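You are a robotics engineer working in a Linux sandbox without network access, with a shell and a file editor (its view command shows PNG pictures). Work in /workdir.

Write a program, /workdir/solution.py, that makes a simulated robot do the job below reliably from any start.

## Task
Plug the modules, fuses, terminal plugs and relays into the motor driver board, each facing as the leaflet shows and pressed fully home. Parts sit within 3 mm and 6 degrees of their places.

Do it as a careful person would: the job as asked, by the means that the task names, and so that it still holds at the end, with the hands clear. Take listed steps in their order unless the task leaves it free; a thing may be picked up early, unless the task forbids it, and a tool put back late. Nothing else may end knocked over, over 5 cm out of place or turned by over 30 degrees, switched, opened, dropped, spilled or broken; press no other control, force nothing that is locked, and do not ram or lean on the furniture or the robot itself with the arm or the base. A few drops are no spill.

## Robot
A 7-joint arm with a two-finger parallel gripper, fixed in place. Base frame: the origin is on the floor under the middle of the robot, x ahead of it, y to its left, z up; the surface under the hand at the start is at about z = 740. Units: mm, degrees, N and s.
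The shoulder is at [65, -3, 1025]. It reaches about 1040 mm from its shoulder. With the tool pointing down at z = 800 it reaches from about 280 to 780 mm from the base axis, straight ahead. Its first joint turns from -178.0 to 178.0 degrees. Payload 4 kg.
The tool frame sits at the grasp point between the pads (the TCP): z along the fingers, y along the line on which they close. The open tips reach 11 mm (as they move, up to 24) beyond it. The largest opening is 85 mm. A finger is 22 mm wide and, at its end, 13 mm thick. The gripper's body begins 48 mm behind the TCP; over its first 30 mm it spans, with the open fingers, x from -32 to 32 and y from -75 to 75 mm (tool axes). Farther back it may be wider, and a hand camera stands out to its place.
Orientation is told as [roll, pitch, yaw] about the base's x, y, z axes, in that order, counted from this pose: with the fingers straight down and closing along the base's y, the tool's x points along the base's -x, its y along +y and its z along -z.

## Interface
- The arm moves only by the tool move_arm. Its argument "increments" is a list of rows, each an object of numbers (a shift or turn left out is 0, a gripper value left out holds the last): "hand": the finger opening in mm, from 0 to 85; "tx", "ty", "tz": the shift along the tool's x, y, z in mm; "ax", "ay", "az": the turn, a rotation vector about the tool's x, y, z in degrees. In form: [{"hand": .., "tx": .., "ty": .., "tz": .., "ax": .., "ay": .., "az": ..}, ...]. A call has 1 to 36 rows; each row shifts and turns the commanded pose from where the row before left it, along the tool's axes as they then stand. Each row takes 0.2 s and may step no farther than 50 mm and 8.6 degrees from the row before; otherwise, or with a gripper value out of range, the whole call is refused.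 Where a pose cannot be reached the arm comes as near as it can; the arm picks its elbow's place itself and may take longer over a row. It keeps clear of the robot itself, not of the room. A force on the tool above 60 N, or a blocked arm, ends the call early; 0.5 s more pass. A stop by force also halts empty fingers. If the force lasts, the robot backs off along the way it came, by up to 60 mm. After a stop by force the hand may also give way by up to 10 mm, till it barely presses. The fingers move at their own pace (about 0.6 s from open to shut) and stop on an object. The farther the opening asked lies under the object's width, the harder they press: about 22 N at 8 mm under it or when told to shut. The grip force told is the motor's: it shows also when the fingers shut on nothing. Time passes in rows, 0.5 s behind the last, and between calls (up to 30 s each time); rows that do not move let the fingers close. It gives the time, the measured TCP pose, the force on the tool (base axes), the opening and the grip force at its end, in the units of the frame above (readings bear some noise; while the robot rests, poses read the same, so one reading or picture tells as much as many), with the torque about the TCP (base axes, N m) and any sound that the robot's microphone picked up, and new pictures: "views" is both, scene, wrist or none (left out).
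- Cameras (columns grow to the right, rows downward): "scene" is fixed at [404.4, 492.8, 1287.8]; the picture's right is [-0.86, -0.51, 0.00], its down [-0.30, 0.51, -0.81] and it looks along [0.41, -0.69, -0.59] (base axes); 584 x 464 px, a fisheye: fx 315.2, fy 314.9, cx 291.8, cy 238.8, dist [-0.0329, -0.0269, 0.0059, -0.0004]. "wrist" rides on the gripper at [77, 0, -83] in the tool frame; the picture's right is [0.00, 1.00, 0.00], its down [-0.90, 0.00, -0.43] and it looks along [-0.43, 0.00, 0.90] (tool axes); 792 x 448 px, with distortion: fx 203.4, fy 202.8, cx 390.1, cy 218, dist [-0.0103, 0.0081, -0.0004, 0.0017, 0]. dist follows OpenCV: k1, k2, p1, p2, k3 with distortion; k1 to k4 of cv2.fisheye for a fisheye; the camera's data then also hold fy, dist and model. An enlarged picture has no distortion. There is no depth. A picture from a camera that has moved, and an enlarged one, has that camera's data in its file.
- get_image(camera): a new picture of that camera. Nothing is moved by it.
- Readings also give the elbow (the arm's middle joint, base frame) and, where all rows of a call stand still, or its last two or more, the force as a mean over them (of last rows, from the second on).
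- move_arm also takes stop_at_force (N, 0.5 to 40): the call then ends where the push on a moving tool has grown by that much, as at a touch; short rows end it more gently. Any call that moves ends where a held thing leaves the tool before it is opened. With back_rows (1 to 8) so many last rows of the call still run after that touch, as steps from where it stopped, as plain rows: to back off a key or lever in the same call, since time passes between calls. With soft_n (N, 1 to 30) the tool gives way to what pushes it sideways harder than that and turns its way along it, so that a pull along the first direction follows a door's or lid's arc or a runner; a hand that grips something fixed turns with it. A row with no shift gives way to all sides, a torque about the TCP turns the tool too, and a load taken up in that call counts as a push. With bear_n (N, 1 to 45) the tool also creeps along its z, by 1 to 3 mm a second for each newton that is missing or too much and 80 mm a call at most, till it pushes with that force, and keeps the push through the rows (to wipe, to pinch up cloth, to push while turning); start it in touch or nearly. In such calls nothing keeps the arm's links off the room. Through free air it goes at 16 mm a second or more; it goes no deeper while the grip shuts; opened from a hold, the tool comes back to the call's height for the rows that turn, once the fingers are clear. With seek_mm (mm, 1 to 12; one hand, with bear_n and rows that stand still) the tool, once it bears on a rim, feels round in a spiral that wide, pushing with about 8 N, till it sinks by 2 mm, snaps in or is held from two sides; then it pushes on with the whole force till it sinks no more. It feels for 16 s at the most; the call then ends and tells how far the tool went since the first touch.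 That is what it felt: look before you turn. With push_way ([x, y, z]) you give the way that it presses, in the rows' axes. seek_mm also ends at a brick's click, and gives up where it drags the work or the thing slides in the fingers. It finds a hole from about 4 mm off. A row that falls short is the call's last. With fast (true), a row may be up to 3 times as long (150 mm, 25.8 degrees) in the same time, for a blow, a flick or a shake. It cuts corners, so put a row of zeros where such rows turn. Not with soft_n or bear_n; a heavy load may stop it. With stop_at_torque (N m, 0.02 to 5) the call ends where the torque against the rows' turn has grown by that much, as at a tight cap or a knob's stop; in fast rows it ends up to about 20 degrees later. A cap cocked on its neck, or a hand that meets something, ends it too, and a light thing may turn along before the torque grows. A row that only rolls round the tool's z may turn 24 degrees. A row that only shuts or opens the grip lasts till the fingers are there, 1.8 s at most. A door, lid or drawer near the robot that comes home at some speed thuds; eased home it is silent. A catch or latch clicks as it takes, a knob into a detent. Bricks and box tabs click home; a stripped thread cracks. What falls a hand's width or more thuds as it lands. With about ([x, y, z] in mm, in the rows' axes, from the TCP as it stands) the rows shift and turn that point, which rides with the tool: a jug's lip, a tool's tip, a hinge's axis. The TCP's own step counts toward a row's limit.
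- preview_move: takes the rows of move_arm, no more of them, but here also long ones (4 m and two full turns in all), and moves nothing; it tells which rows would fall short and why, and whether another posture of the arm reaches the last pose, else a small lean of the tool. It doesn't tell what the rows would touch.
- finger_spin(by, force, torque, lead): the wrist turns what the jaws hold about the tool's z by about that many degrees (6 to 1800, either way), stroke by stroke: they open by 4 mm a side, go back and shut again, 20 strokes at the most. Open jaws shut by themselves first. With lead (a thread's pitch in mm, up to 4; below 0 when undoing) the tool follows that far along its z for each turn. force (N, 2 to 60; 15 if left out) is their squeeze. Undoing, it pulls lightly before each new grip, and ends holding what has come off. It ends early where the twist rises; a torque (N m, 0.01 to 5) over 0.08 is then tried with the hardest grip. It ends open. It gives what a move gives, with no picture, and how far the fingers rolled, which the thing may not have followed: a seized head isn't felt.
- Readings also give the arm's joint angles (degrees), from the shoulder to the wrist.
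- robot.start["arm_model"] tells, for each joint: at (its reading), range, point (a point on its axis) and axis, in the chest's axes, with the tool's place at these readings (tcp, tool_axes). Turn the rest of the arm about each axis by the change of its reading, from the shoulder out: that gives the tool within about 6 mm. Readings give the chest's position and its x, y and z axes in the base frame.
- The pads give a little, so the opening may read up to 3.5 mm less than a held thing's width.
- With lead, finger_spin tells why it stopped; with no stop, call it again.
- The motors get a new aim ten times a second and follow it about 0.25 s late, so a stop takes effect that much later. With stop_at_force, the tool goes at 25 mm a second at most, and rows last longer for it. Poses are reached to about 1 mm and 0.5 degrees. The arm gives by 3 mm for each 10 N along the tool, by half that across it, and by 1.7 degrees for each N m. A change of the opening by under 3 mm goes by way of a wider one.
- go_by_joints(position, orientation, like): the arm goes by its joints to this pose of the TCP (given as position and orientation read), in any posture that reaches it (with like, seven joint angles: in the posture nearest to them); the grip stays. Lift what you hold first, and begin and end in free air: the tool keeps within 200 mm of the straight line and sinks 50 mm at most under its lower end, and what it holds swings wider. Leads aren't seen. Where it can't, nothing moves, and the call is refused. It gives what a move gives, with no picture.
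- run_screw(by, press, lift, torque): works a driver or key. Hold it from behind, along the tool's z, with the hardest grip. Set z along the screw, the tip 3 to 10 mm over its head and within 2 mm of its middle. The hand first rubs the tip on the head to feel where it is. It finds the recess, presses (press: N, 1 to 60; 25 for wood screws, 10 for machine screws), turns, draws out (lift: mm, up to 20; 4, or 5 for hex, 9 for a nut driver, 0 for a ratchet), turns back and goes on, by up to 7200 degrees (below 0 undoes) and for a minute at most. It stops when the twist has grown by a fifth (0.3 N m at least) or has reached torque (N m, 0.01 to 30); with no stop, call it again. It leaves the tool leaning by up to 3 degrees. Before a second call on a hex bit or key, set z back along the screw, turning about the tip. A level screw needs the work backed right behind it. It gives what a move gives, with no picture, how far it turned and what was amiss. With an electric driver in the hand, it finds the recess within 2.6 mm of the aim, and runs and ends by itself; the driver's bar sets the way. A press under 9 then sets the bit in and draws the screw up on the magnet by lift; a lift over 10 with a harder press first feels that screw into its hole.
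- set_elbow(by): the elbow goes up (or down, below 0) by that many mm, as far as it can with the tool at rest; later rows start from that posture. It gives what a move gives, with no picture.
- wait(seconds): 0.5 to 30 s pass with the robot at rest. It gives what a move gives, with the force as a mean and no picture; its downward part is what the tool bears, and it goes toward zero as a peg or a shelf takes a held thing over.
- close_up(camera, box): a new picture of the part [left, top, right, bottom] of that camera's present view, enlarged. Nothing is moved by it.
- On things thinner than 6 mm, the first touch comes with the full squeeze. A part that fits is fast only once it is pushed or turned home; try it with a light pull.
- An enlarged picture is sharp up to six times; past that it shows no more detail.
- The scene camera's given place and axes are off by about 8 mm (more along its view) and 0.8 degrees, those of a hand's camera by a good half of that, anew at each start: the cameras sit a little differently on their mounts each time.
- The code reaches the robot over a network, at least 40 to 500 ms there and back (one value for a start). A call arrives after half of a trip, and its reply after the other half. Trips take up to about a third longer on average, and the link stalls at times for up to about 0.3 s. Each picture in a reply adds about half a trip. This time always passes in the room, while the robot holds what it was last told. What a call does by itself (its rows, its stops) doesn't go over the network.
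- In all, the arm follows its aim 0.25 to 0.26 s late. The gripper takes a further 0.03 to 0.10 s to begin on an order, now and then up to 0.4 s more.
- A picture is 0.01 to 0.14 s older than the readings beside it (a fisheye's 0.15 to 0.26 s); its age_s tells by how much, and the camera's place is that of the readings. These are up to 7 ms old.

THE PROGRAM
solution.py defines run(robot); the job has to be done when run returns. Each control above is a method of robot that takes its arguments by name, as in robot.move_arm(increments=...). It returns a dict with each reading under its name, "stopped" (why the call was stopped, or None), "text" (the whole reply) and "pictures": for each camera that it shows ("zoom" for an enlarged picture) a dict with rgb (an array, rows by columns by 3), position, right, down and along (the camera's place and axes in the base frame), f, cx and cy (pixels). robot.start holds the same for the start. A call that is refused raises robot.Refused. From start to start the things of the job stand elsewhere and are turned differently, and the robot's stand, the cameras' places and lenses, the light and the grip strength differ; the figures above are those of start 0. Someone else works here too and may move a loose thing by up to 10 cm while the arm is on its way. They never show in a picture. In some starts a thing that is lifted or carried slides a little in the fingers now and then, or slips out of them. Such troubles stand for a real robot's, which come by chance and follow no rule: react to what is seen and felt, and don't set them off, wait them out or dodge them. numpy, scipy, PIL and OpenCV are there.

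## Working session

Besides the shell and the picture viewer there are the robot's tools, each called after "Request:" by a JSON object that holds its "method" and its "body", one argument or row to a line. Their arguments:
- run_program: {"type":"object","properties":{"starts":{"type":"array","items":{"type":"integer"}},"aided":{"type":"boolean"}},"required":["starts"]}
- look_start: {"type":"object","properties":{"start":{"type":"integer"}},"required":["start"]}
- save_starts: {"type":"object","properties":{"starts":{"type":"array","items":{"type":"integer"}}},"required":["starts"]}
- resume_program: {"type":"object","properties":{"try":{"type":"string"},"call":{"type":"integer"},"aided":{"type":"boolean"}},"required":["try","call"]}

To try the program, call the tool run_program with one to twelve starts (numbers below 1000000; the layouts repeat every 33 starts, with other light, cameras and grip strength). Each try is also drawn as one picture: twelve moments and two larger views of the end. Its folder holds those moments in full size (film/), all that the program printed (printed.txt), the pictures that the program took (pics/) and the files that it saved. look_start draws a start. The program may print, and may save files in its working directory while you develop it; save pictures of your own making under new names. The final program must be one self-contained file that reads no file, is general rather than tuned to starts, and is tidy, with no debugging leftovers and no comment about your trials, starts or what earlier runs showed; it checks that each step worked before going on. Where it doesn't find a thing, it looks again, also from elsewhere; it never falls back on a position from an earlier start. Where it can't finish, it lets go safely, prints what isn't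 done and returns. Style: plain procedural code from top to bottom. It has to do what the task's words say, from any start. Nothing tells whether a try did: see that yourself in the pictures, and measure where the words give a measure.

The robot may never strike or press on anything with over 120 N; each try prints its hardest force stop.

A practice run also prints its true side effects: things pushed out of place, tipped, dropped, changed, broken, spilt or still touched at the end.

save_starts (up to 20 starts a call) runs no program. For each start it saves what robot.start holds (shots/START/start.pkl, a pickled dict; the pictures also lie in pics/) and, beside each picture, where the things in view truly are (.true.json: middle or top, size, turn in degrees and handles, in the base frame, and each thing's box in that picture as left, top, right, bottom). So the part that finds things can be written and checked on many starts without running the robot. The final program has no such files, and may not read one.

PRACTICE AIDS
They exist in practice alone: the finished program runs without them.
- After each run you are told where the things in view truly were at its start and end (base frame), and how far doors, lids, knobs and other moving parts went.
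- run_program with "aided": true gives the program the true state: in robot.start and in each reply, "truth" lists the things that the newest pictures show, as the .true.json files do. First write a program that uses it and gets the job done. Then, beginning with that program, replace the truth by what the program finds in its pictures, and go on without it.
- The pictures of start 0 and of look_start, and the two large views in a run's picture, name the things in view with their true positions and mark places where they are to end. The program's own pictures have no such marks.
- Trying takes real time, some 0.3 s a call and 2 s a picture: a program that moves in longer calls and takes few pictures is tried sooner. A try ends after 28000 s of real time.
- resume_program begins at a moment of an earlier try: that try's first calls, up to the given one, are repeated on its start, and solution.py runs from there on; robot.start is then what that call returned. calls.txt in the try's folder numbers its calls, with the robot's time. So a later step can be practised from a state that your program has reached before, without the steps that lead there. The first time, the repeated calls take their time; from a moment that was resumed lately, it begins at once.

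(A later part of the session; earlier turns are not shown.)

```bash
cd /workdir; cat src/10_models* src/20_geometry*
```

```text
"""Plug the modules, fuses, terminal plugs and relays into the motor driver board.

The hand camera surveys the table and is calibrated on the board's print. Each part is then
located by fitting a box model to close views, gripped (and set down and gripped anew if it
lies awkwardly), measured in the fingers, felt into its socket, pressed home and inspected.
Units are mm, degrees and N. A pose is a 4 x 4 matrix in the robot's base frame.
"""
import itertools
from collections import Counter
from functools import lru_cache
from types import SimpleNamespace

import cv2
import numpy as np
from scipy.optimize import least_squares
from scipy.spatial import ConvexHull
from scipy.spatial.transform import Rotation

job = SimpleNamespace()  # the robot, its last readings and what is known of the table

# ---------------------------------------------------------------------------------------------
# What the things look like
# ---------------------------------------------------------------------------------------------

# Colours relative to the table top, in log units: mean (brightness, red - green, blue - green),
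# spread of these three, and how the last two follow the brightness.
COLOURS = {
    "table": (-0.08, 0.00, 0.00, 0.22, 0.020, 0.025, -0.04, 0.04),
    "tray": (-0.78, -0.09, 0.19, 0.22, 0.025, 0.030, -0.02, 0.04),
    "socket": (-1.00, -0.08, 0.17, 0.33, 0.040, 0.040, 0.00, 0.05),
    "board": (-0.85, -0.69, -0.13, 0.28, 0.170, 0.060, 0.64, 0.26),
    "plate": (-0.15, -0.09, 0.16, 0.32, 0.035, 0.030, 0.01, 0.08),
    "black": (-1.28, -0.04, 0.11, 0.33, 0.045, 0.075, -0.04, 0.10),
    "white": (0.27, -0.06, 0.12, 0.23, 0.025, 0.030, -0.04, 0.07),
    "orange": (-0.60, 0.43, -0.68, 0.35, 0.075, 0.230, -0.10, 0.28),
    "brown": (-0.44, 0.28, -0.40, 0.32, 0.065, 0.140, -0.10, 0.24),
    "red": (-0.61, 0.98, 0.07, 0.33, 0.250, 0.060, -0.44, 0.15),
    "grey": (-0.22, -0.08, 0.18, 0.32, 0.025, 0.030, -0.04, 0.07),
    "purple": (-1.00, 0.50, 1.00, 0.45, 0.170, 0.250, -0.14, -0.16),
    "green": (-0.64, -0.70, -0.34, 0.36, 0.140, 0.070, -0.05, 0.14),
    "gold": (-0.95, 0.14, -0.37, 0.45, 0.090, 0.250, -0.07, 0.04),
    "steel": (-0.10, -0.06, 0.12, 0.45, 0.055, 0.055, -0.04, 0.08),
}
COLOUR = {name: index for index, name in enumerate(COLOURS)}
ANY_COLOUR = len(COLOURS)


def box(x, y, length, width, low, high):
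    """The lowest and the highest corner of a box that is centred on (x, y)."""
    return [[x - length / 2, y - width / 2, low], [x + length / 2, y + width / 2, high]]


def corners(boxes):
    picks = np.array(list(itertools.product((0, 1), repeat=3)))
    return boxes[..., picks, np.arange(3)]


def model(pieces):
    """A model from (box, colour, edge radius) pieces; a radius of None marks unreliable edges."""
    boxes = np.array([piece[0] for piece in pieces], float)
    return SimpleNamespace(
        boxes=boxes,
        colours=np.array([COLOUR[piece[1]] for piece in pieces]),
        radii=np.array([np.nan if piece[2] is None else piece[2] for piece in pieces]),
        middle=(boxes[:, 0].min(0) + boxes[:, 1].max(0)) / 2)


def part_kind(sign, socket, grips, others, pieces, symmetric=False, press=None):
    """A kind of part. Its origin is where it meets the socket's top, its axes are the board's.

    Its sign is a colour and about how much of it shows from afar. The fingers may close on the
    `grips` boxes; with the `others` they make up its solid shape. `press` is the opening with
    which the fingertips press it home and the height at which they meet it.
    """
    kind = model(pieces)
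    (kind.colour, kind.area), kind.socket, kind.symmetric = sign, socket, symmetric
    kind.grips = np.array(grips, float)
    kind.solid = np.array(grips + others, float)
    kind.hull = corners(kind.solid).reshape(-1, 3)
    kind.pin_length = -kind.solid[:, 0, 2].min()
    kind.press = press or (0, kind.solid[:, 1, 2].max())
    return kind


def headers(count, spacing, height):
    """The solid pin rows and the visible pieces of a module's two pin headers."""
    rows = [box(0, y, count * 2.54 - 1.9, 0.64, -6, 0) for y in (-spacing, spacing)]
    pieces = [(box(0, y, count * 2.54, 2.5, 0, height), "black", 0) for y in (-spacing, spacing)]
    pieces += [(box((i - (count - 1) / 2) * 2.54, y, 0.64, 0.64, -6, 0), "gold", None)
               for y in (-spacing, spacing) for i in range(count)]
    return rows, pieces


def processor():
    rows, pieces = headers(15, 7.62, 2.4)
    pieces += [(box(0, 0, 45, 18, 2.4, 3.8), "white", 0),
               (box(19, 0, 8.9, 7.7, 3.8, 7.75), "grey", 0.4),
               (box(-17.5, 0, 5.6, 7.2, 3.8, 6.4), "black", 0.3),
               (box(-8, 0, 3.3, 5.7, 3.8, 5.9), "red", 0.3),
               (box(3, 0, 7.5, 2.5, 3.8, 4.8), "black", None),
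               (box(3, 0, 2.5, 7.5, 3.8, 4.8), "black", None),
               (box(3, 0, 5, 5, 3.8, 4.8), "black", None)]
    return part_kind(("white", 730), "processor", [box(0, 0, 45, 18, 0, 4)],
                     rows + [box(19, 0, 7, 7.7, 4, 7.8), box(-13, 0, 14, 7, 4, 6.3)], pieces,
                     press=(10, 3.8))


DIGITS = np.array([(x, 0, 11.55) for x in (-18.6, -6.87, 4.87, 16.6)])
DOT = np.array([5.55, -6.7, 0])  # from the middle of a digit; only the dots show the facing


def display():
    rows, pieces = headers(6, 7.62, 3)
    body = box(0, 0, 49.9, 18.9, 3, 11.5)
    pieces.append((body, "black", 0))
    for x in DIGITS[:, 0]:
        pieces += [(box(x, y, 5, 1.3, 11.5, 11.55), "white", 0) for y in (-6.6, 0, 6.6)]
        pieces += [(box(x + dx, y, 1.3, 5, 11.5, 11.55), "white", 0)
                   for dx in (-3.3, 3.3) for y in (-3.3, 3.3)]
        pieces.append((box(x + DOT[0], DOT[1], 1.6, 1.6, 11.5, 11.55), "white", None))
    return part_kind(("black", 600), "display", [body], rows + [box(0, 0, 15.2, 17.7, 0, 3)], pieces)


def driver():
    rows, pieces = headers(8, 6.35, 2.4)
    heat_sink = box(2.5, 0, 11.5, 9.5, 4, 16.3)
    pieces += [(box(0, 0, 20.3, 15.35, 2.4, 4), "purple", 0), (heat_sink, "purple", 0),
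               (box(-7, 0, 3.3, 3.3, 4, 5.4), "white", None)]
    return part_kind(("purple", 330), "driver", [heat_sink, box(0, 0, 20.3, 15.35, 0, 4)], rows,
                     pieces)


def fuse(colour):
    pieces = [(box(0, 0, 18.35, 3.85, 0, 10.2), colour, 0.4),
              (box(0, 0, 18.95, 5.1, 10.2, 12.3), colour, 0.4)]
    pieces += [(box(x, 0, 5.1, 0.8, -6.4, 0), "steel", 0) for x in (-4.65, 4.65)]
    return part_kind((colour, 265), "fuse", [box(0, 0, 18.7, 4, 0, 12.3)],
                     [box(0, 0, 18.7, 5.1, 10.2, 12.3), box(0, 0, 14.4, 0.8, -6.5, 0)],
                     pieces, symmetric=True)


def plug(ways, socket):
    body = box(0, -2.05, ways * 5.06, 13.9, 0, 11.95)
    shank = box(0, 0, ways * 5.08 - 0.85, 6.55, -8, 0)
    pieces = [(body, "green", 0.7), (shank, "green", 0.2)]
    for x in (np.arange(ways) - (ways - 1) / 2) * 5.08:
        pieces += [(box(x, -9, 3.2, 0.2, 3, 8), "black", 0),
                   (box(x, -0.8, 2.5, 2.5, 11.95, 12.2), "steel", None)]
    return part_kind(("green", 113 * ways), socket, [body], [shank], pieces)


def relay():
    pieces = [(box(0, 0, 21.35, 27.75, 3.55, 34.9), "orange", 0.9),
              (box(0, 0, 21.25, 27.7, 0, 3.55), "black", 0),
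              (box(0, 9, 18.1, 6.8, 34.9, 34.92), "white", 0)]
    pieces += [(box(x, y, 3.9, 0.8, -7, 0), "steel", 0)
               for x, y in ((-5.6, -8), (0, -8), (5.6, -8), (-2.8, 8), (2.8, 8))]
    return part_kind(("orange", 800), "relay", [box(0, 0, 21.5, 27.8, 0, 35)],
                     [box(0, -8, 15, 0.8, -7, 0), box(0, 8, 9.5, 0.8, -7, 0)], pieces)


KINDS = {
    "processor module": processor(), "display module": display(), "stepper driver": driver(),
    "grey fuse": fuse("grey"), "brown fuse": fuse("brown"), "red fuse": fuse("red"),
    "wide plug": plug(4, "wide"), "narrow plug": plug(2, "narrow"), "relay": relay(),
}

# The board's frame: origin in the middle of its top face, x along its print, y towards the relays.
# The places are in the order of the leaflet's steps.
PLACES = [
    ("PROCESSOR", "processor module", 55, -4), ("DISPLAY", "display module", 55, 56),
    ("DRIVER 1", "stepper driver", -105, -4), ("DRIVER 2", "stepper driver", -55, -4),
    ("DRIVER 3", "stepper driver", -5, -4),
    ("FUSE 2 A", "grey fuse", 115, 56), ("FUSE 5 A", "brown fuse", 115, -4),
    ("FUSE 10 A", "red fuse", 115, -58),
    ("MOTOR 1", "wide plug", -105, -58), ("MOTOR 2", "wide plug", -55, -58),
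    ("MOTOR 3", "wide plug", -5, -58), ("12 V IN", "narrow plug", 55, -58),
    ("RELAY 1", "relay", -105, 56), ("RELAY 2", "relay", -55, 56), ("RELAY 3", "relay", -5, 56),
]
# Length, width and height of each socket, then length and width of the outline printed round it.
SOCKETS = {
    "processor": (42.55, 20.5, 8.5, 46.14, 24.14), "display": (20, 20.5, 8.5, 23.7, 24.13),
    "driver": (24.5, 18, 8.5, 28.16, 21.8), "fuse": (22, 8, 11, 25.56, 11.73),
    "wide": (24.5, 11.5, 11, 28.12, 15.3), "narrow": (14.5, 11.5, 11, 18.1, 15.3),
    "relay": (24, 30, 12, 27.67, 33.9),
}
# The empty holders on the two trays beside the board.
HOLDERS = [
    ("relay", -315, 55), ("driver", -270, 55), ("processor", -210, 55), ("driver", -315, 0),
    ("fuse", -270, 0), ("relay", -225, 0), ("fuse", -315, -55), ("wide", -270, -55),
    ("narrow", -225, -55), ("display", 235, 55), ("relay", 310, 55), ("driver", 220, 0),
    ("wide", 310, 0), ("wide", 220, -55), ("fuse", 285, -55),
]
BOARD_HEIGHT = 13.6
TABLE_GUESS = 740.0
TALLEST_PART = 45  # over the table; the hand travels above this, in case a part has been moved


def fixture():
    """The board on its base plate with the trays beside it, lowest pieces first."""
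    low, deck = -BOARD_HEIGHT, 4 - BOARD_HEIGHT
    pieces = [(box(-270, 0, 190, 170, low, deck), "tray", None),
              (box(265, 0, 160, 170, low, deck), "tray", None),
              (box(0, 0, 310, 192, low, deck), "plate", None),
              (box(0, 0, 280, 180, -1.6, 0), "board", None)]
    pieces += [(box(x, y, 7, 7, deck, deck + 0.5), "steel", None)
               for x in (-358.5, -181, 191, 338.5) for y in (-79, 79)]
    pieces += [(box(x, y, *SOCKETS[socket][:2], deck, deck + 10.2), "socket", None)
               for socket, x, y in HOLDERS]
    pieces += [(box(x, 22, 7, 7, 0, 6.5), "steel", None) for x in (-130, -80, -30)]
    for _, name, x, y in PLACES:
        length, width, height = SOCKETS[KINDS[name].socket][:3]
        colour = "green" if KINDS[name].colour == "green" else "socket"
        pieces.append((box(x, y, length, width, 0, height), colour, None))
    return model(pieces)


FIXTURE = fixture()

# The leaflet's frame: origin in the middle of its foot edge, y to its back.
LEAFLET_WIDTH, LEAFLET_LENGTH, LEAFLET_LEAN, LEAFLET_DEPTH = 420, 297, 27, 193

# The hand, in tool axes; the fingers come on top of these boxes.
FINGER_WIDTH, FINGER_THICKNESS, FINGER_LENGTH = 22, 13, 38
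HAND = np.array([
    box(0, 0, 16, 150, -92, -30), box(0, 0, 64, 150, -78, -48), box(0, 0, 80, 80, -340, -78),
    box(-41, 0, 28, 38, -120, -82), box(63, 0, 50, 34, -120, -80), box(93, 0, 10, 34, -112, -90),
    box(60, 0, 44, 90, -160, -130)], float)

# The arm: upper arm, forearm and wrist-to-TCP lengths, and the joint angles that it may take.
UPPER_ARM, FOREARM, WRIST = 420.8, 314.4, 309.5
JOINT_LIMITS = np.array([170, 120, 170, 141, 78, 113, 166])


# ---------------------------------------------------------------------------------------------
# Poses, rays, collisions and reach
# ---------------------------------------------------------------------------------------------

UP = np.array([0.0, 0.0, 1.0])
TOOL_DOWN = np.diag([-1.0, 1.0, -1.0])


def turn(axis, degrees):
    """The rotation matrix (or stack of them) about the x, y or z axis."""
    vector = np.radians(np.asarray(degrees, float))[..., None] * np.eye(3)["xyz".index(axis)]
    return Rotation.from_rotvec(vector).as_matrix()


def make_pose(axes=np.eye(3), position=(0, 0, 0)):
    axes, position = np.asarray(axes, float), np.asarray(position, float)
    pose = np.zeros(np.broadcast_shapes(axes.shape[:-2], position.shape[:-1]) + (4, 4))
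    pose[..., :3, :3], pose[..., :3, 3], pose[..., 3, 3] = axes, position, 1
    return pose


def inverse(pose):
    axes = np.swapaxes(pose[..., :3, :3], -1, -2)
    return make_pose(axes, -(axes @ pose[..., :3, 3:])[..., 0])


def shifted(pose, offset):
    return make_pose(pose[..., :3, :3], pose[..., :3, 3] + offset)


def place(pose, points):
    """Points given in a pose's frame, in the base frame."""
    return points @ pose[:3, :3].T + pose[:3, 3]


def place_many(poses, points):
    return points @ np.swapaxes(poses[:, :3, :3], 1, 2) + poses[:, None, :3, 3]


def twisted(pose, pivot, twist):
    """A pose turned about its own point `pivot` by twist[:3] (radians), then shifted by twist[3:]."""
    axes = Rotation.from_rotvec(twist[..., :3]).as_matrix() @ pose[..., :3, :3]
    return make_pose(axes, pose[..., :3, 3] + (pose[..., :3, :3] - axes) @ pivot + twist[..., 3:])


def difference(pose, other, pivot=np.zeros(3)):
    """The twist that takes `pose` to `other`."""
    rotation = Rotation.from_matrix(other[:3, :3] @ pose[:3, :3].T).as_rotvec()
    return np.r_[rotation, place(other, pivot) - place(pose, pivot)]


def apart(pose, other, pivot=np.zeros(3)):
    """The distance and the angle between two poses."""
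    twist = difference(pose, other, pivot)
    return np.linalg.norm(twist[3:]), np.degrees(np.linalg.norm(twist[:3]))


def unit(vectors):
    return vectors / np.maximum(np.linalg.norm(vectors, axis=-1, keepdims=True), 1e-9)


def levelled(pose, pivot, down):
    """A pose tipped about its own point `pivot` until its own direction `down` points down."""
    axis = np.cross(pose[:3, :3] @ down, -UP)
    angle = np.arctan2(np.linalg.norm(axis), -(pose[:3, :3] @ down)[2])
    return twisted(pose, pivot, np.r_[unit(axis + [1e-7, 0, 0]) * angle, 0, 0, 0])


def filling(boxes, spacing):
    """Points that fill the boxes, their faces included."""
    spans = [[np.linspace(a, b, int((b - a) / spacing) + 2) for a, b in zip(*ends)] for ends in boxes]
    return np.array([point for span in spans for point in itertools.product(*span)])


def cast(boxes, origin, rays):
    """Where rays first meet the boxes: distance in ray lengths, box (-1 for none), face axis."""
    steps = (1 / np.where(abs(rays) < 1e-9, 1e-9, rays)).astype(np.float32)
    origin = np.broadcast_to(origin, rays.shape).astype(np.float32)
    boxes = boxes.astype(np.float32)
    entries, leave = [], np.inf
    for axis in range(3):
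        low = (boxes[:, 0, axis] - origin[:, axis, None]) * steps[:, axis, None]
        high = (boxes[:, 1, axis] - origin[:, axis, None]) * steps[:, axis, None]
        entries.append(np.minimum(low, high))
        leave = np.minimum(leave, np.maximum(low, high))
    enter = np.maximum(np.maximum(entries[0], entries[1]), entries[2])
    enter[(enter > leave) | (leave < 0)] = np.inf
    rows, first = np.arange(len(rays)), enter.argmin(1)
    distance = enter[rows, first]
    face = np.argmax([entry[rows, first] for entry in entries], axis=0)
    return distance, np.where(np.isfinite(distance), first, -1), face


def hidden(bodies, eye, points):
    """Which points lie behind one of the (pose, boxes) bodies, seen from `eye`."""
    behind = np.zeros(len(points), bool)
    for pose, boxes in bodies:
        back = inverse(pose)
        origin = place(back, eye)
        rays = place(back, points) - origin
        behind |= (1 - cast(boxes, origin, rays)[0]) * np.linalg.norm(rays, axis=1) > 0.8
    return behind


def oriented(poses, boxes):
    """Centres, axes and half sizes of boxes (B, or P x B) at P poses, as flat arrays."""
    poses = poses.reshape(-1, 4, 4)
    boxes = np.broadcast_to(boxes, (len(poses),) + boxes.shape[-3:])
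    centres = np.einsum("pij,pbj->pbi", poses[:, :3, :3], boxes.mean(2)) + poses[:, None, :3, 3]
    halves = (boxes[:, :, 1] - boxes[:, :, 0]) / 2
    axes = np.repeat(poses[:, :3, :3], boxes.shape[1], axis=0)
    return centres.reshape(-1, 3), axes, halves.reshape(-1, 3)


def clearance(poses, boxes, bodies, enough=6.0):
    """For each pose, the least gap (up to `enough`) between its boxes and the (pose, boxes) bodies."""
    centres, axes, halves = oriented(poses, boxes)
    extents = np.einsum("nij,nj->ni", abs(axes), halves) + enough
    low, high = (centres - extents).T.copy(), (centres + extents).T.copy()
    lowest, highest = low.min(1), high.max(1)
    gaps = np.full(len(centres), float(enough))
    following, last = [1, 2, 0], [2, 0, 1]
    for body in bodies:
        for centre, frame, half in zip(*oriented(*body)):
            start, end = centre - abs(frame) @ half, centre + abs(frame) @ half
            if (start > highest).any() or (end < lowest).any():
                continue
            near = np.flatnonzero(((low < end[:, None]) & (high > start[:, None])).all(0))
            if not len(near):
                continue
            own = halves[near]
            cos = np.swapaxes(axes[near], 1, 2) @ frame
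            size = abs(cos)
            offset = np.einsum("nji,nj->ni", axes[near], centre - centres[near])
            own_faces = abs(offset) - own - size @ half
            its_faces = (abs(np.einsum("nij,ni->nj", cos, offset)) - half
                         - np.einsum("nij,ni->nj", size, own))
            crossings = (abs(offset[:, last, None] * cos[:, following]
                             - offset[:, following, None] * cos[:, last])
                         - own[:, following, None] * size[:, last]
                         - own[:, last, None] * size[:, following]
                         - half[following] * size[:, :, last] - half[last] * size[:, :, following])
            sines = np.sqrt(np.maximum(1 - cos ** 2, 1e-9))
            crossings = np.where(sines > 0.1, crossings / sines, -np.inf)
            gap = np.max([own_faces.max(1), its_faces.max(1), crossings.max((1, 2))], axis=0)
            gaps[near] = np.minimum(gaps[near], gap)
    return gaps.reshape(-1, boxes.shape[-3]).min(1)


def tip_reach(opening):
    """How far the fingertips stand beyond the TCP; they swing out as the fingers shut."""
    return 24 - 57.15 + np.sqrt(57.15 ** 2 - (np.asarray(opening) / 2 - 5) ** 2)


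def finger_boxes(inner, outer):
    """The room that the two fingers take between two openings (arrays give one pair for each)."""
    inner, outer = np.broadcast_arrays(np.asarray(inner, float), np.asarray(outer, float))
    side = np.full(inner.shape, FINGER_WIDTH / 2)
    back, tip = tip_reach(outer) - FINGER_LENGTH, tip_reach(inner)
    near, far = inner / 2, outer / 2 + FINGER_THICKNESS
    boxes = np.array([[[-side, near, back], [side, far, tip]],
                      [[-side, -far, back], [side, -near, tip]]])
    return np.moveaxis(boxes, (0, 1, 2), (-3, -2, -1))


def hand_boxes(opening):
    """The hand behind its fingers."""
    knuckles = box(0, 0, 38, opening + 64, -48, tip_reach(opening) - 34)
    return np.r_[[knuckles], HAND]


def joint_angles(poses, roll):
    """Joint angles for TCP poses with the upper arm rolled by `roll`, and which are within limits."""
    axes = poses[:, :3, :3]
    roll = np.broadcast_to(np.asarray(roll, float), len(poses))
    wrist = poses[:, :3, 3] - WRIST * axes[:, :, 2] - job.shoulder
    cosine = ((wrist ** 2).sum(1) - UPPER_ARM ** 2 - FOREARM ** 2) / (2 * UPPER_ARM * FOREARM)
    elbow = np.degrees(np.arccos(np.clip(cosine, -1, 1)))
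    forearm = turn("z", -roll) @ turn("y", elbow)
    arm = UPPER_ARM * UP + FOREARM * forearm[:, :, 2]
    spare = wrist[:, 0] ** 2 + wrist[:, 1] ** 2 - arm[:, 1] ** 2
    radius = np.sqrt(np.maximum(spare, 1))
    pan = np.degrees(np.arctan2(wrist[:, 1], wrist[:, 0]) - np.arctan2(arm[:, 1], radius))
    lift = np.degrees(np.arctan2(radius, wrist[:, 2]) - np.arctan2(arm[:, 0], arm[:, 2]))
    rest = np.swapaxes(turn("z", pan) @ turn("y", lift) @ forearm, 1, 2) @ axes @ turn("z", 180)
    bend = np.where(rest[:, 0, 2] < 0, -1, 1)  # the wrist bends either way rather than wind up
    angles = np.c_[pan, lift, roll, elbow,
                   -np.degrees(np.arctan2(bend * rest[:, 1, 2], bend * rest[:, 0, 2])),
                   bend * np.degrees(np.arccos(np.clip(rest[:, 2, 2], -1, 1))),
                   -np.degrees(np.arctan2(bend * rest[:, 2, 1], -bend * rest[:, 2, 0]))]
    return angles, (abs(angles) < JOINT_LIMITS).all(1) & (elbow > 18) & (spare > 130 ** 2)


def posture(poses):
    """The easiest joint angles for each TCP pose, and their strain (infinite if out of reach)."""
    best, strain = np.zeros((len(poses), 7)), np.full(len(poses), np.inf)
    for roll in (0, 15, -15, 35, -35, 55, -55):
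        todo = np.flatnonzero(strain > abs(roll) / 35)
        if not len(todo):
            break
        angles, fine = joint_angles(poses[todo], roll)
        room = np.c_[JOINT_LIMITS - abs(angles), angles[:, 3] - 18].min(1)
        cost = abs(roll) / 35 + (angles[:, 4] / 80) ** 2 + np.clip(1 - room / 12, 0, 1)
        cost[~fine] = np.inf
        better = cost < strain[todo]
        best[todo[better]], strain[todo[better]] = angles[better], cost[better]
    return best, strain


@lru_cache(maxsize=None)
def rests(name):
    """The ways in which a part can lie: its direction that points down, and the tip it takes to fall."""
    kind = KINDS[name]
    volumes = np.prod(kind.solid[:, 1] - kind.solid[:, 0], axis=1)
    weight = volumes @ kind.solid.mean(1) / volumes.sum()
    found = []
    for plane in np.unique(ConvexHull(kind.hull).equations.round(6), axis=0):
        down, across = plane[:3], np.linalg.svd(plane[None, :3])[2][1:]
        feet = kind.hull[abs(kind.hull @ down + plane[3]) < 0.01]
        margin = -ConvexHull((feet - weight) @ across.T).equations[:, 2].max()
        if margin > 0:
            found.append((down, np.degrees(np.arctan2(margin, -plane[3] - weight @ down))))
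    return found


def rest_of(name, pose):
    """The number of the way to lie that is nearest to a pose."""
    return int(np.argmin([pose[2, :3] @ down for down, _ in rests(name)]))


@lru_cache(maxsize=None)
def relief():
    """The fixture's height over the table in millimetre cells, with the board in the middle."""
    heights = np.zeros((241, 801), np.float32)
    for low, high in FIXTURE.boxes:
        left, near, right, far = np.round(np.r_[low[:2] + [401, 121], high[:2] + [400, 120]]).astype(int)
        heights[near:far, left:right] = high[2] + BOARD_HEIGHT
    return heights


def lookup(image, pixels):
    """The image's values at the nearest pixels."""
    columns = np.clip(pixels[..., 0] + 0.5, 0, image.shape[1] - 1).astype(int)
    rows = np.clip(pixels[..., 1] + 0.5, 0, image.shape[0] - 1).astype(int)
    return image[rows, columns]


def above_ground(points):
    """How high points are over the table or the fixture."""
    cells = place(inverse(job.board), points)[..., :2] + [400, 120]
    return points[..., 2] - job.table - lookup(relief(), cells)


def table_body(raised=0):
    return make_pose(), np.array([box(600, 0, 1600, 2400, job.table - 100, job.table + raised)])


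def leaflet_bodies():
    """The leaning sheet and the stand behind it."""
    sheet = box(0, 6, LEAFLET_WIDTH + 8, 20, 0, LEAFLET_LENGTH + 4)
    stand = box(0, LEAFLET_DEPTH / 2, LEAFLET_WIDTH + 8, LEAFLET_DEPTH + 4, 0, 5)
    return [(job.leaflet @ make_pose(turn("x", -LEAFLET_LEAN)), np.array([sheet])),
            (job.leaflet, np.array([stand]))]


def part_body(part):
    return part.pose, KINDS[part.name].solid


def middle_of(part):
    return place(part.pose, KINDS[part.name].middle)


def surroundings(but=None):
    """All that the hand must keep clear of, as (pose, boxes) bodies."""
    bodies = [table_body()]
    if job.board is not None:
        bodies.append((job.board, FIXTURE.boxes))
    if job.leaflet is not None:
        bodies += leaflet_bodies()
    return bodies + [part_body(part) for part in job.loose + job.fitted if part is not but]
```

```bash
cd /workdir; cat src/30_vision*
```

```text
# ---------------------------------------------------------------------------------------------
# Pictures, and fitting models to them
# ---------------------------------------------------------------------------------------------

PALETTE = np.array(list(COLOURS.values()), np.float32)
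CLEAR_LEAD = 70  # the lead in merit at which a fit is trusted to face the right way
NEAR_REACHES, FAR_REACHES = (10, 7, 5, 3, 3), (26, 18, 12, 7, 5, 3, 3)  # pixels to search for edges


def mounted(camera, error):
    """A camera pose corrected by the error of its mount (rotation vector, shift)."""
    return camera @ make_pose(Rotation.from_rotvec(error[:3]).as_matrix(), error[3:])


def camera_pose(picture):
    axes = np.array([picture["right"], picture["down"], picture["along"]]).T
    return make_pose(Rotation.from_matrix(axes).as_matrix(), picture["position"])


def make_view(picture):
    told = camera_pose(picture)
    return SimpleNamespace(
        rgb=cv2.GaussianBlur(np.asarray(picture["rgb"], np.float32), (0, 0), 0.6),
        told=told, camera=mounted(told, job.mount_error), focal=float(picture["f"]),
        centre=np.array([picture["cx"], picture["cy"]], float),
        tool=job.tool, opening=job.reading["opening"], backdrop=None)


def look(point, span):
    """An enlarged picture of the hand camera round a point, `span` mm high."""
    lens = job.lens
    x, y, depth = place(inverse(job.tool @ job.mount), np.asarray(point, float))
    zoom = np.clip(lens.size[1] * depth / (lens.focal * span), 1, 6)
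    half = lens.size / (2 * zoom)
    middle = np.clip(lens.centre + lens.focal * np.array([x, y]) / depth, half, lens.size - half)
    frame = [int(round(value)) for value in np.r_[middle - half, middle + half]]
    reply = job.robot.close_up(camera="wrist", box=frame)
    return make_view(reply["pictures"]["zoom"])


def project(view, points, camera=None):
    camera = view.camera if camera is None else camera
    local = (points - camera[:3, 3]) @ camera[:3, :3]
    return local[..., :2] / np.maximum(local[..., 2:], 1) * view.focal + view.centre


def pixel_rays(view, pixels):
    """Rays through pixels, each as long as one unit of depth."""
    local = np.c_[(pixels - view.centre) / view.focal, np.ones(len(pixels))]
    return local @ view.camera[:3, :3].T


def on_level(view, pixels, height):
    rays, eye = pixel_rays(view, pixels), view.camera[:3, 3]
    return eye + rays * (height - eye[2]) / np.minimum(rays[:, 2:], -1e-3)


def pixels_per_mm(view, point):
    return view.focal / max(place(inverse(view.camera), point)[2], 20)


def inside(view, pixels, margin=0):
    size = np.array(view.rgb.shape[1::-1])
    return ((pixels >= margin) & (pixels <= size - 1 - margin)).all(-1)


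def tones(rgb):
    """Brightness, red - green and blue - green, in log units relative to the table top."""
    logs = np.log((rgb + 8) / (job.table_colour + 8)).astype(np.float32)
    return logs.mean(-1), logs[..., 0] - logs[..., 1], logs[..., 2] - logs[..., 1]


def likeness(tone, colour):
    """The log likelihood of tones under a colour (or an array of colours), floored at zero."""
    model_ = np.moveaxis(PALETTE[np.minimum(colour, ANY_COLOUR - 1)], -1, 0)
    bright = tone[0] - model_[0]
    distance = ((bright / model_[3]) ** 2
                + ((tone[1] - model_[1] - model_[6] * bright) / model_[4]) ** 2
                + ((tone[2] - model_[2] - model_[7] * bright) / model_[5]) ** 2)
    density = 4 / (model_[3] * model_[4] * model_[5]) * (1 + distance / 6) ** -4.5
    return np.log1p(density)


def paint_backdrop(view, but=None):
    """Note for each pixel the colour expected there without the part `but`."""
    view.backdrop = np.full(view.rgb.shape[:2], COLOUR["table"], np.uint8)
    shapes = []
    if job.leaflet is not None:
        shapes.append((np.vstack([place(pose, corners(boxes[0]))
                                  for pose, boxes in leaflet_bodies()]), ANY_COLOUR))
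    if job.board is not None:
        shapes += zip(place(job.board, corners(FIXTURE.boxes)), FIXTURE.colours)
    others = [part for part in job.loose + job.fitted if part is not but]
    for part in others:
        shapes += [(points, ANY_COLOUR) for points in place(part.pose, corners(part_body(part)[1]))]
    fingers = finger_boxes(view.opening, view.opening)
    links = fingers + [[-4, -4, -22], [4, 4, -32]]
    shapes += [(points, ANY_COLOUR) for points in place(view.tool, corners(np.r_[fingers, links]))]
    for points, colour in shapes:
        if place(inverse(view.camera), points)[:, 2].max() > 20:
            outline = cv2.convexHull(np.clip(project(view, points), -3e4, 3e4).astype(np.int32))
            cv2.fillConvexPoly(view.backdrop, outline, int(colour))
    view.blockers = [part_body(part) for part in others] + [(view.tool, fingers)]
    if job.board is not None:
        view.blockers.append((job.board, FIXTURE.boxes))


def evidence(view, colours, slack, shrink=1):
    """For each colour a map of how much better it explains the pixels than the backdrop does.

    The backdrop may be off by `slack` pixels; the maps are smaller by the factor `shrink`.
    """
    size = (view.rgb.shape[1] // shrink, view.rgb.shape[0] // shrink)
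    rgb = view.rgb[:size[1] * shrink, :size[0] * shrink]
    tone = tones(cv2.resize(rgb, size, interpolation=cv2.INTER_AREA))
    backdrop = view.backdrop[shrink // 2::shrink, shrink // 2::shrink][:size[1], :size[0]]
    kernel = np.ones((2 * int(round(slack / shrink)) + 1,) * 2, np.uint8)
    expected, shaded = np.zeros((2,) + backdrop.shape, np.float32)
    for colour in np.unique(backdrop[backdrop != ANY_COLOUR]):
        where = cv2.dilate((backdrop == colour).astype(np.uint8), kernel) > 0
        bright, *hue = (values[where] for values in tone)
        expected[where] = np.maximum(expected[where], likeness([bright, *hue], colour))
        lit = np.maximum(bright, PALETTE[colour, 0])
        shaded[where] = np.maximum(shaded[where], likeness([lit, *hue], colour))
    maps = {}
    for colour in colours:
        own = likeness(tone, colour)
        most = np.clip(own - shaded, 0, 2.2) + 0.8  # what may be a shadow counts for little
        maps[colour] = np.clip(own - expected, -3, most) * (backdrop != ANY_COLOUR)
    return maps


@lru_cache(maxsize=None)
def silhouettes(name):
    """What a kind of part shows to each of many directions: sample points, colours and area."""
    kind, count, samples = KINDS[name], 500, 200
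    heights = 1 - (2 * np.arange(count) + 1) / count
    angles = np.arange(count) * np.pi * (3 - np.sqrt(5))
    directions = np.c_[np.c_[np.cos(angles), np.sin(angles)] * np.sqrt(1 - heights ** 2)[:, None],
                       heights]
    lattice = (np.arange(700)[:, None] * np.array([0.7548777, 0.5698403]) + 0.5) % 1
    hull = corners(kind.boxes).reshape(-1, 3)
    points, colours, areas = [], [], []
    for direction in directions:
        across = unit(np.eye(3)[0] - direction[0] * direction)
        plane = np.array([across, np.cross(direction, across)])
        low, span = (hull @ plane.T).min(0), np.ptp(hull @ plane.T, axis=0)
        origins = (low + lattice * span) @ plane + 100 * direction
        distance, piece, _ = cast(kind.boxes, origins, np.tile(-direction, (len(origins), 1)))
        hits = np.flatnonzero(piece >= 0)
        areas.append(span.prod() * len(hits) / len(origins))
        hits = np.resize(hits, samples)
        points.append(origins[hits] - distance[hits, None] * direction)
        colours.append(kind.colours[piece[hits]])
    return directions, np.array(points, np.float32), np.array(colours), np.array(areas)


def rough_scorer(name, views, point, slack=0.0):
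    """A function that scores many poses of a part by the colours within `slack` mm of their own."""
    kind = KINDS[name]
    directions, points, colours, areas = silhouettes(name)
    shades, layers = np.unique(colours, return_inverse=True)
    layers = layers.reshape(colours.shape)
    body = edge_points(kind.grips, 9)[0]
    prepared = []
    for view in views:
        scale = pixels_per_mm(view, point)
        shrink = max(1, int(scale / 2.2))
        maps = evidence(view, shades, 0.8 * scale, shrink)
        kernel = np.ones((2 * int(round(slack * scale / shrink)) + 1,) * 2, np.uint8)
        stack = np.array([np.pad(cv2.GaussianBlur(cv2.dilate(maps[shade], kernel), (0, 0),
                                                  (0.45 + slack / 2) * scale / shrink), 1)
                          for shade in shades])
        lens = np.diag([view.focal / shrink, view.focal / shrink, 1])
        lens[:2, 2] = (view.centre + 0.5) / shrink + 1
        prepared.append((view.camera[:3, 3], lens @ inverse(view.camera)[:3], stack))

    def score(poses):
        middles = poses[:, :3, :3] @ kind.middle + poses[:, :3, 3]
        total = np.zeros(len(poses))
        for eye, projection, stack in prepared:
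            side = (np.einsum("pji,pj->pi", poses[:, :3, :3], eye - middles) @ directions.T).argmax(1)
            matrix = (projection @ poses).astype(np.float32)
            image = matrix[:, :, :3] @ np.swapaxes(points[side], 1, 2) + matrix[:, :, 3:]
            columns = np.clip(image[:, 0] / image[:, 2], 0, stack.shape[2] - 1).astype(int)
            rows = np.clip(image[:, 1] / image[:, 2], 0, stack.shape[1] - 1).astype(int)
            total += stack[layers[side], rows, columns].mean(1) * areas[side]
        lowest = np.minimum((poses[:, 2, :3] @ kind.hull.T).min(1) + poses[:, 2, 3] - job.table,
                            above_ground(place_many(poses, body)).min(1))
        return total / len(views) + 40 * np.minimum(lowest + 1.5, 0)

    return score


def climb(score, poses, pivot, stages, freedom=np.eye(6)):
    """Improve poses by random steps; a stage is (poses kept, rounds, turn, shift).

    The columns of `freedom` are the twists that the steps are made of.
    """
    values = score(poses)
    for keep, rounds, angle, shift in stages:
        order = np.argsort(-values)[:keep]
        poses, values = poses[order], values[order]
        rows, tries = np.arange(len(poses)), 8
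        for _ in range(rounds):
            steps = job.random.normal(size=(len(poses) * tries, 6))
            steps *= np.repeat([np.radians(angle), shift], 3)
            steps *= job.random.uniform(0.2, 1, (len(steps), 1))
            trials = twisted(np.repeat(poses, tries, axis=0), pivot, steps @ freedom.T)
            scores = score(trials)
            best = rows * tries + scores.reshape(-1, tries).argmax(1)
            better = scores[best] > values
            poses[better], values[better] = trials[best[better]], scores[best[better]]
    order = np.argsort(-values)
    return poses[order], values[order]


def edge_points(boxes, spacing):
    """Points along the longer edges of boxes, with each one's box and the direction of its edge."""
    points, owners, directions = [], [], []
    for owner, (low, high) in enumerate(boxes):
        for axis in np.flatnonzero(high - low > 1.5):
            length = high[axis] - low[axis] - 1
            count = max(1, int(length / spacing))
            values = [[a, b] if b - a > 0.1 else [b] for a, b in zip(low, high)]
            values[axis] = low[axis] + 0.5 + length * (np.arange(count) + 0.5) / count
            for point in itertools.product(*values):
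                points.append(point)
                owners.append(owner)
                directions.append(np.eye(3)[axis])
    return np.array(points), np.array(owners), np.array(directions)


@lru_cache(maxsize=None)
def part_edges(name):
    kind = KINDS[name]
    sharp = np.flatnonzero(np.isfinite(kind.radii))
    points, owners, along = edge_points(kind.boxes[sharp], 1.4 if name == "relay" else 1.0)
    return points, sharp[owners], along


def image_normals(view, points, along):
    """The pixels of edge points, and the normals of the edges in the picture."""
    pixels = project(view, points)
    tangents = unit(project(view, points + 0.1 * along) - pixels)
    return pixels, np.c_[tangents[:, 1], -tangents[:, 0]]


def profiles(image, pixels, normals, reach):
    """The image's values on short lines across edges."""
    steps = np.arange(-reach, reach + 1)[None, :, None]
    total = 0
    for aside in (-1.5, 0, 1.5):
        starts = pixels + aside * np.c_[-normals[:, 1], normals[:, 0]]
        grid = (starts[:, None] + steps * normals[:, None]).astype(np.float32)
        total = total + cv2.remap(image, grid[..., 0], grid[..., 1], cv2.INTER_LINEAR,
                                  borderMode=cv2.BORDER_REPLICATE)
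    return total / 3


def best_peaks(signal, merit):
    """For each row, the peak of `signal` with most merit: its offset from the middle, and that merit."""
    peaks = (signal[:, 1:-1] >= signal[:, :-2]) & (signal[:, 1:-1] >= signal[:, 2:])
    merit = peaks * merit[:, 1:-1]
    rows, index = np.arange(len(signal)), merit.argmax(1) + 1
    before, at, after = signal[rows, index - 1], signal[rows, index], signal[rows, index + 1]
    fraction = np.clip(0.5 * (before - after) / np.minimum(before - 2 * at + after, -1e-6), -1, 1)
    return index + fraction - (signal.shape[1] - 1) / 2, merit.max(1)


def find_edges(name, pose, view, reach):
    """Match a part's visible edges in a view: their points, normals, pixel offsets and weights."""
    kind = KINDS[name]
    local, owners, along = part_edges(name)
    eye = view.camera[:3, 3]
    origin = place(inverse(pose), eye)
    rays = local - origin
    ranges = np.linalg.norm(rays, axis=1)
    crosswise = np.cross(unit(rays), along)
    seen = (1 - np.minimum(cast(kind.boxes, origin, rays)[0], 1)) * ranges < 0.15
    seen &= np.linalg.norm(crosswise, axis=1) > 0.25
    seen &= inside(view, project(view, place(pose, local)), reach + 5)
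    seen[seen] = ~hidden(view.blockers, eye, place(pose, local[seen]))
    points, owners, crosswise = place(pose, local[seen]), owners[seen], unit(crosswise[seen])
    pixels, normals = image_normals(view, points, along[seen] @ pose[:3, :3].T)
    pieces, faces, colours = [], [], []
    for side in (-1, 1):
        rays = pixel_rays(view, pixels + 1.2 * side * normals) @ pose[:3, :3]
        _, piece, face = cast(kind.boxes, origin, rays)
        behind = lookup(view.backdrop, pixels + 4 * side * normals)
        pieces.append(piece)
        faces.append(face)
        colours.append(np.where(piece >= 0, kind.colours[piece], behind))
    outline = (pieces[0] < 0) != (pieces[1] < 0)
    crease = (faces[0] != faces[1]) & (kind.radii[owners] < 0.3) & (pieces[0] >= 0)
    keep = outline | crease | (colours[0] != colours[1])
    if not keep.any():
        return points[keep], normals[keep], np.zeros(0), np.zeros(0)
    lines = profiles(view.rgb, pixels[keep], normals[keep], reach + 3)
    slope = np.linalg.norm(lines[:, 4:-2] - lines[:, 2:-4], axis=2)
    contrast = np.linalg.norm(np.log((lines[:, 4:-2] + 15) / (lines[:, 2:-4] + 15)), axis=2)
    tone = tones(lines)
    first, second = (np.where(colour[keep, None] == ANY_COLOUR, 2.5,
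                              likeness(tone, colour[keep, None])) for colour in colours)
    first_better = np.clip(first - second, -2, 2)
    step = (first_better[:, :-6] + first_better[:, 1:-5]
            - first_better[:, 5:-1] - first_better[:, 6:])
    nearness = np.exp(-0.5 * (np.arange(-reach, reach + 1) / (0.7 * reach)) ** 2)
    offsets, merit = best_peaks(slope, np.minimum(contrast, 0.4) * nearness / (1 + np.exp(-step / 2)))
    rounded = (kind.radii[owners] * (abs(crosswise).sum(1) - 1) * view.focal / ranges[seen]
               * ((pieces[0] == owners).astype(int) - (pieces[1] == owners)))
    weights = np.clip((merit - 0.02) / 0.1, 0, 1)
    return points[keep], normals[keep], offsets + rounded[keep], weights


def fit_edges(name, pose, views, reaches=NEAR_REACHES, prior=None):
    """Refine a pose on the edges in the views; also gives the share of the edges that agree.

    A prior is a pose and the stiffness (6 x 6) with which the fit is drawn towards it.
    """
    middle = KINDS[name].middle
    anchor, stiffness = prior or (pose, np.diag([10.0] * 3 + [0.05] * 3))
    agreement = 0.0
    for reach in reaches:
        rows, offsets, weights = [], [], []
        for view in views:
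            points, normals, offset, weight = find_edges(name, pose, view, reach)
            local = place(inverse(view.camera), points)
            gradient = np.c_[normals, -(normals * local[:, :2]).sum(1) / local[:, 2]]
            gradient = (gradient * view.focal / local[:, 2:]) @ view.camera[:3, :3].T
            rows.append(np.c_[np.cross(points - place(pose, middle), gradient), gradient])
            offsets.append(offset)
            weights.append(weight)
        rows, offsets, weights = np.vstack(rows), np.concatenate(offsets), np.concatenate(weights)
        if len(rows) < 10:
            return pose, 0.0
        pull, twist = difference(pose, anchor, middle), np.zeros(6)
        for tolerance in np.geomspace(reach / 2, max(0.7, reach / 5), 5):
            trust = 0.2 * weights / (1 + ((offsets - rows @ twist) / tolerance) ** 2)
            twist = np.linalg.solve(rows.T @ (rows * trust[:, None]) + stiffness,
                                    rows.T @ (trust * offsets) + stiffness @ pull)
        pose = twisted(pose, middle, twist)
        agreement = np.mean((abs(offsets - rows @ twist) < 1.2) & (weights > 0.1))
    return pose, agreement


def fine_scores(name, poses, views):
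    """For each pose, the colour evidence summed over the area that it shows, and that area."""
    kind = KINDS[name]
    scores, areas = np.zeros(len(poses)), np.zeros(len(poses))
    for view in views:
        scale = pixels_per_mm(view, place(poses[0], kind.middle))
        maps = evidence(view, np.unique(kind.colours), 0.6 * scale)
        eye, stride = view.camera[:3, 3], max(1, int(scale * 0.45))
        for index, pose in enumerate(poses):
            outline = project(view, place(pose, corners(kind.boxes).reshape(-1, 3)))
            low, high = (np.clip(bound, 0, np.array(view.rgb.shape[1::-1]) - 1).astype(int)
                         for bound in (outline.min(0), outline.max(0)))
            low -= low % stride
            pixels = np.mgrid[low[0]:high[0] + 1:stride, low[1]:high[1] + 1:stride].reshape(2, -1).T
            rays = pixel_rays(view, pixels)
            depth, piece, _ = cast(kind.boxes, place(inverse(pose), eye), rays @ pose[:3, :3])
            shown = piece >= 0
            shown[shown] = ~hidden(view.blockers, eye, eye + rays[shown] * depth[shown, None])
            cell = (stride / scale) ** 2 / len(views)
            for colour, values in maps.items():
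                mine = pixels[shown & (kind.colours[piece] == colour)]
                scores[index] += values[mine[:, 1], mine[:, 0]].sum() * cell
            areas[index] += shown.sum() * cell
    return scores, areas


def distinct(name, poses, count):
    """The first `count` poses that differ from one another."""
    kind, chosen = KINDS[name], []
    half_turn = make_pose(turn("z", 180))
    for pose in poses:
        twins = chosen + [other @ half_turn for other in chosen if kind.symmetric]
        gaps = [apart(pose, other, kind.middle) for other in twins]
        if all(distance > 4 or angle > 20 for distance, angle in gaps):
            chosen.append(pose)
        if len(chosen) == count:
            break
    return chosen


def dots_shown(pose, views):
    """From 1 if a display's dots are where this pose has them to -1 if they are opposite."""
    contrasts = [0.0]
    for view in views:
        eye = view.camera[:3, 3]
        points = place(pose, np.r_[DIGITS + DOT, DIGITS - DOT, DIGITS, DIGITS + [0, 3.3, 0]])
        pixels = project(view, points)
        seen = (inside(view, pixels, 2) & ~hidden(view.blockers, eye, points)).reshape(4, -1).all(0)
        if seen.any() and unit(eye - pose[:3, 3]) @ pose[:3, 2] > 0.3:
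            dot, opposite, bar, gap = lookup(view.rgb, pixels).mean(1).reshape(4, -1)[:, seen].mean(1)
            if bar > 1.15 * gap + 4:
                contrasts.append(np.clip((dot - opposite) / (bar - gap), -1, 1))
    return max(contrasts) + min(contrasts)


def rate_fits(name, fits, views):
    """The (pose, agreement) fits with how well their colours match and their merits, best first."""
    scores, areas = fine_scores(name, [pose for pose, _ in fits], views)
    rated = []
    for (pose, agreement), score, area in zip(fits, scores, areas):
        merit = score + 0.5 * areas.max() * agreement
        if name == "display module":
            merit += 250 * dots_shown(pose, views)
        rated.append(SimpleNamespace(name=name, pose=pose, agreement=agreement, merit=merit,
                                     match=score / max(area, 1)))
    return sorted(rated, key=lambda fit: -fit.merit)


def half_turned(name, pose):
    """The poses in which a part has about the same outline, but faces the other way."""
    kind = KINDS[name]
    pivots = [kind.middle, kind.grips[0].mean(0)] + [DIGITS.mean(0)] * (name == "display module")
    return [pose @ make_pose(turn("z", 180), 2 * pivot * [1, 1, 0])
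            for pivot in np.unique(np.round(pivots, 1) * [1, 1, 0], axis=0)]


def facing_lead(fit, views):
    """How much more merit a fit has than the same part facing the other way."""
    if KINDS[fit.name].symmetric:
        return CLEAR_LEAD
    twins = [fit_edges(fit.name, pose, views) for pose in half_turned(fit.name, fit.pose)]
    rated = rate_fits(fit.name, [(fit.pose, fit.agreement)] + twins, views)
    own = next(other.merit for other in rated if other.pose is fit.pose)
    return own - max(other.merit for other in rated if other.pose is not fit.pose)


def best_fit(name, poses, views):
    """Refine candidate poses and give the best, with its lead over those that differ from it."""
    fits = [fit_edges(name, pose, views) for pose in poses]
    fits += [fit_edges(name, pose, views, FAR_REACHES) for pose, agreement in fits[:3]
             if agreement < 0.6]
    if not KINDS[name].symmetric:
        fits += [fit_edges(name, pose, views)
                 for pose in half_turned(name, rate_fits(name, fits, views)[0].pose)]
    best, *others = rate_fits(name, fits, views)
    rivals = [fit.merit for fit in others if len(distinct(name, [best.pose, fit.pose], 2)) > 1]
    best.lead = best.merit - max(rivals, default=-1e3)
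    return best


def settle(fit, views):
    """Lay a fitted part flat on its support, if it nearly is and the views bear that out."""
    kind = KINDS[fit.name]
    down, _ = rests(fit.name)[rest_of(fit.name, fit.pose)]
    pose = levelled(fit.pose, kind.middle, down)
    gap = above_ground(place(pose, edge_points(kind.solid, 2)[0])).min()
    if apart(pose, fit.pose)[1] < 25 and abs(gap) < 2.5:
        pose = shifted(pose, -gap * UP)
        stiffness = np.diag([1e6, 1e6, 10, 0.05, 0.05, 300])
        pose, agreement = fit_edges(fit.name, pose, views, (7, 5, 3, 3), (pose, stiffness))
        if agreement > 0.85 * fit.agreement:
            fit.pose, fit.agreement = pose, agreement
    return fit


def search_pose(name, views, point, spread, guesses=()):
    """The best pose of a part that lies in any way within about `spread` mm of a point."""
    middle = KINDS[name].middle
    quarter_turns = Rotation.create_group("O").as_matrix()
    level = turn("z", job.random.uniform(0, 360, 2400)) @ np.tile(quarter_turns, (100, 1, 1))
    axes = np.r_[level, Rotation.from_quat(job.random.normal(size=(2400, 4))).as_matrix()]
    points = point + job.random.normal(size=(len(axes), 3)) * spread * np.array([1, 1, 0.6])
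    poses, _ = climb(rough_scorer(name, views, point, 1.0), make_pose(axes, points - axes @ middle),
                     middle, [(300, 2, 14, 4), (150, 3, 10, 3)])
    score = rough_scorer(name, views, point)
    poses, _ = climb(score, poses, middle, [(120, 3, 10, 2), (40, 8, 6, 1.2)])
    seeds = np.array(distinct(name, poses, 2))
    flips = make_pose(quarter_turns, middle - quarter_turns @ middle)
    poses, _ = climb(score, np.r_[poses[:10], (seeds[:, None] @ flips).reshape(-1, 4, 4)], middle,
                     [(58, 6, 6, 2), (30, 10, 4, 0.9), (20, 10, 2, 0.4)])
    return settle(best_fit(name, [*guesses, *distinct(name, poses, 5)], views), views)
```

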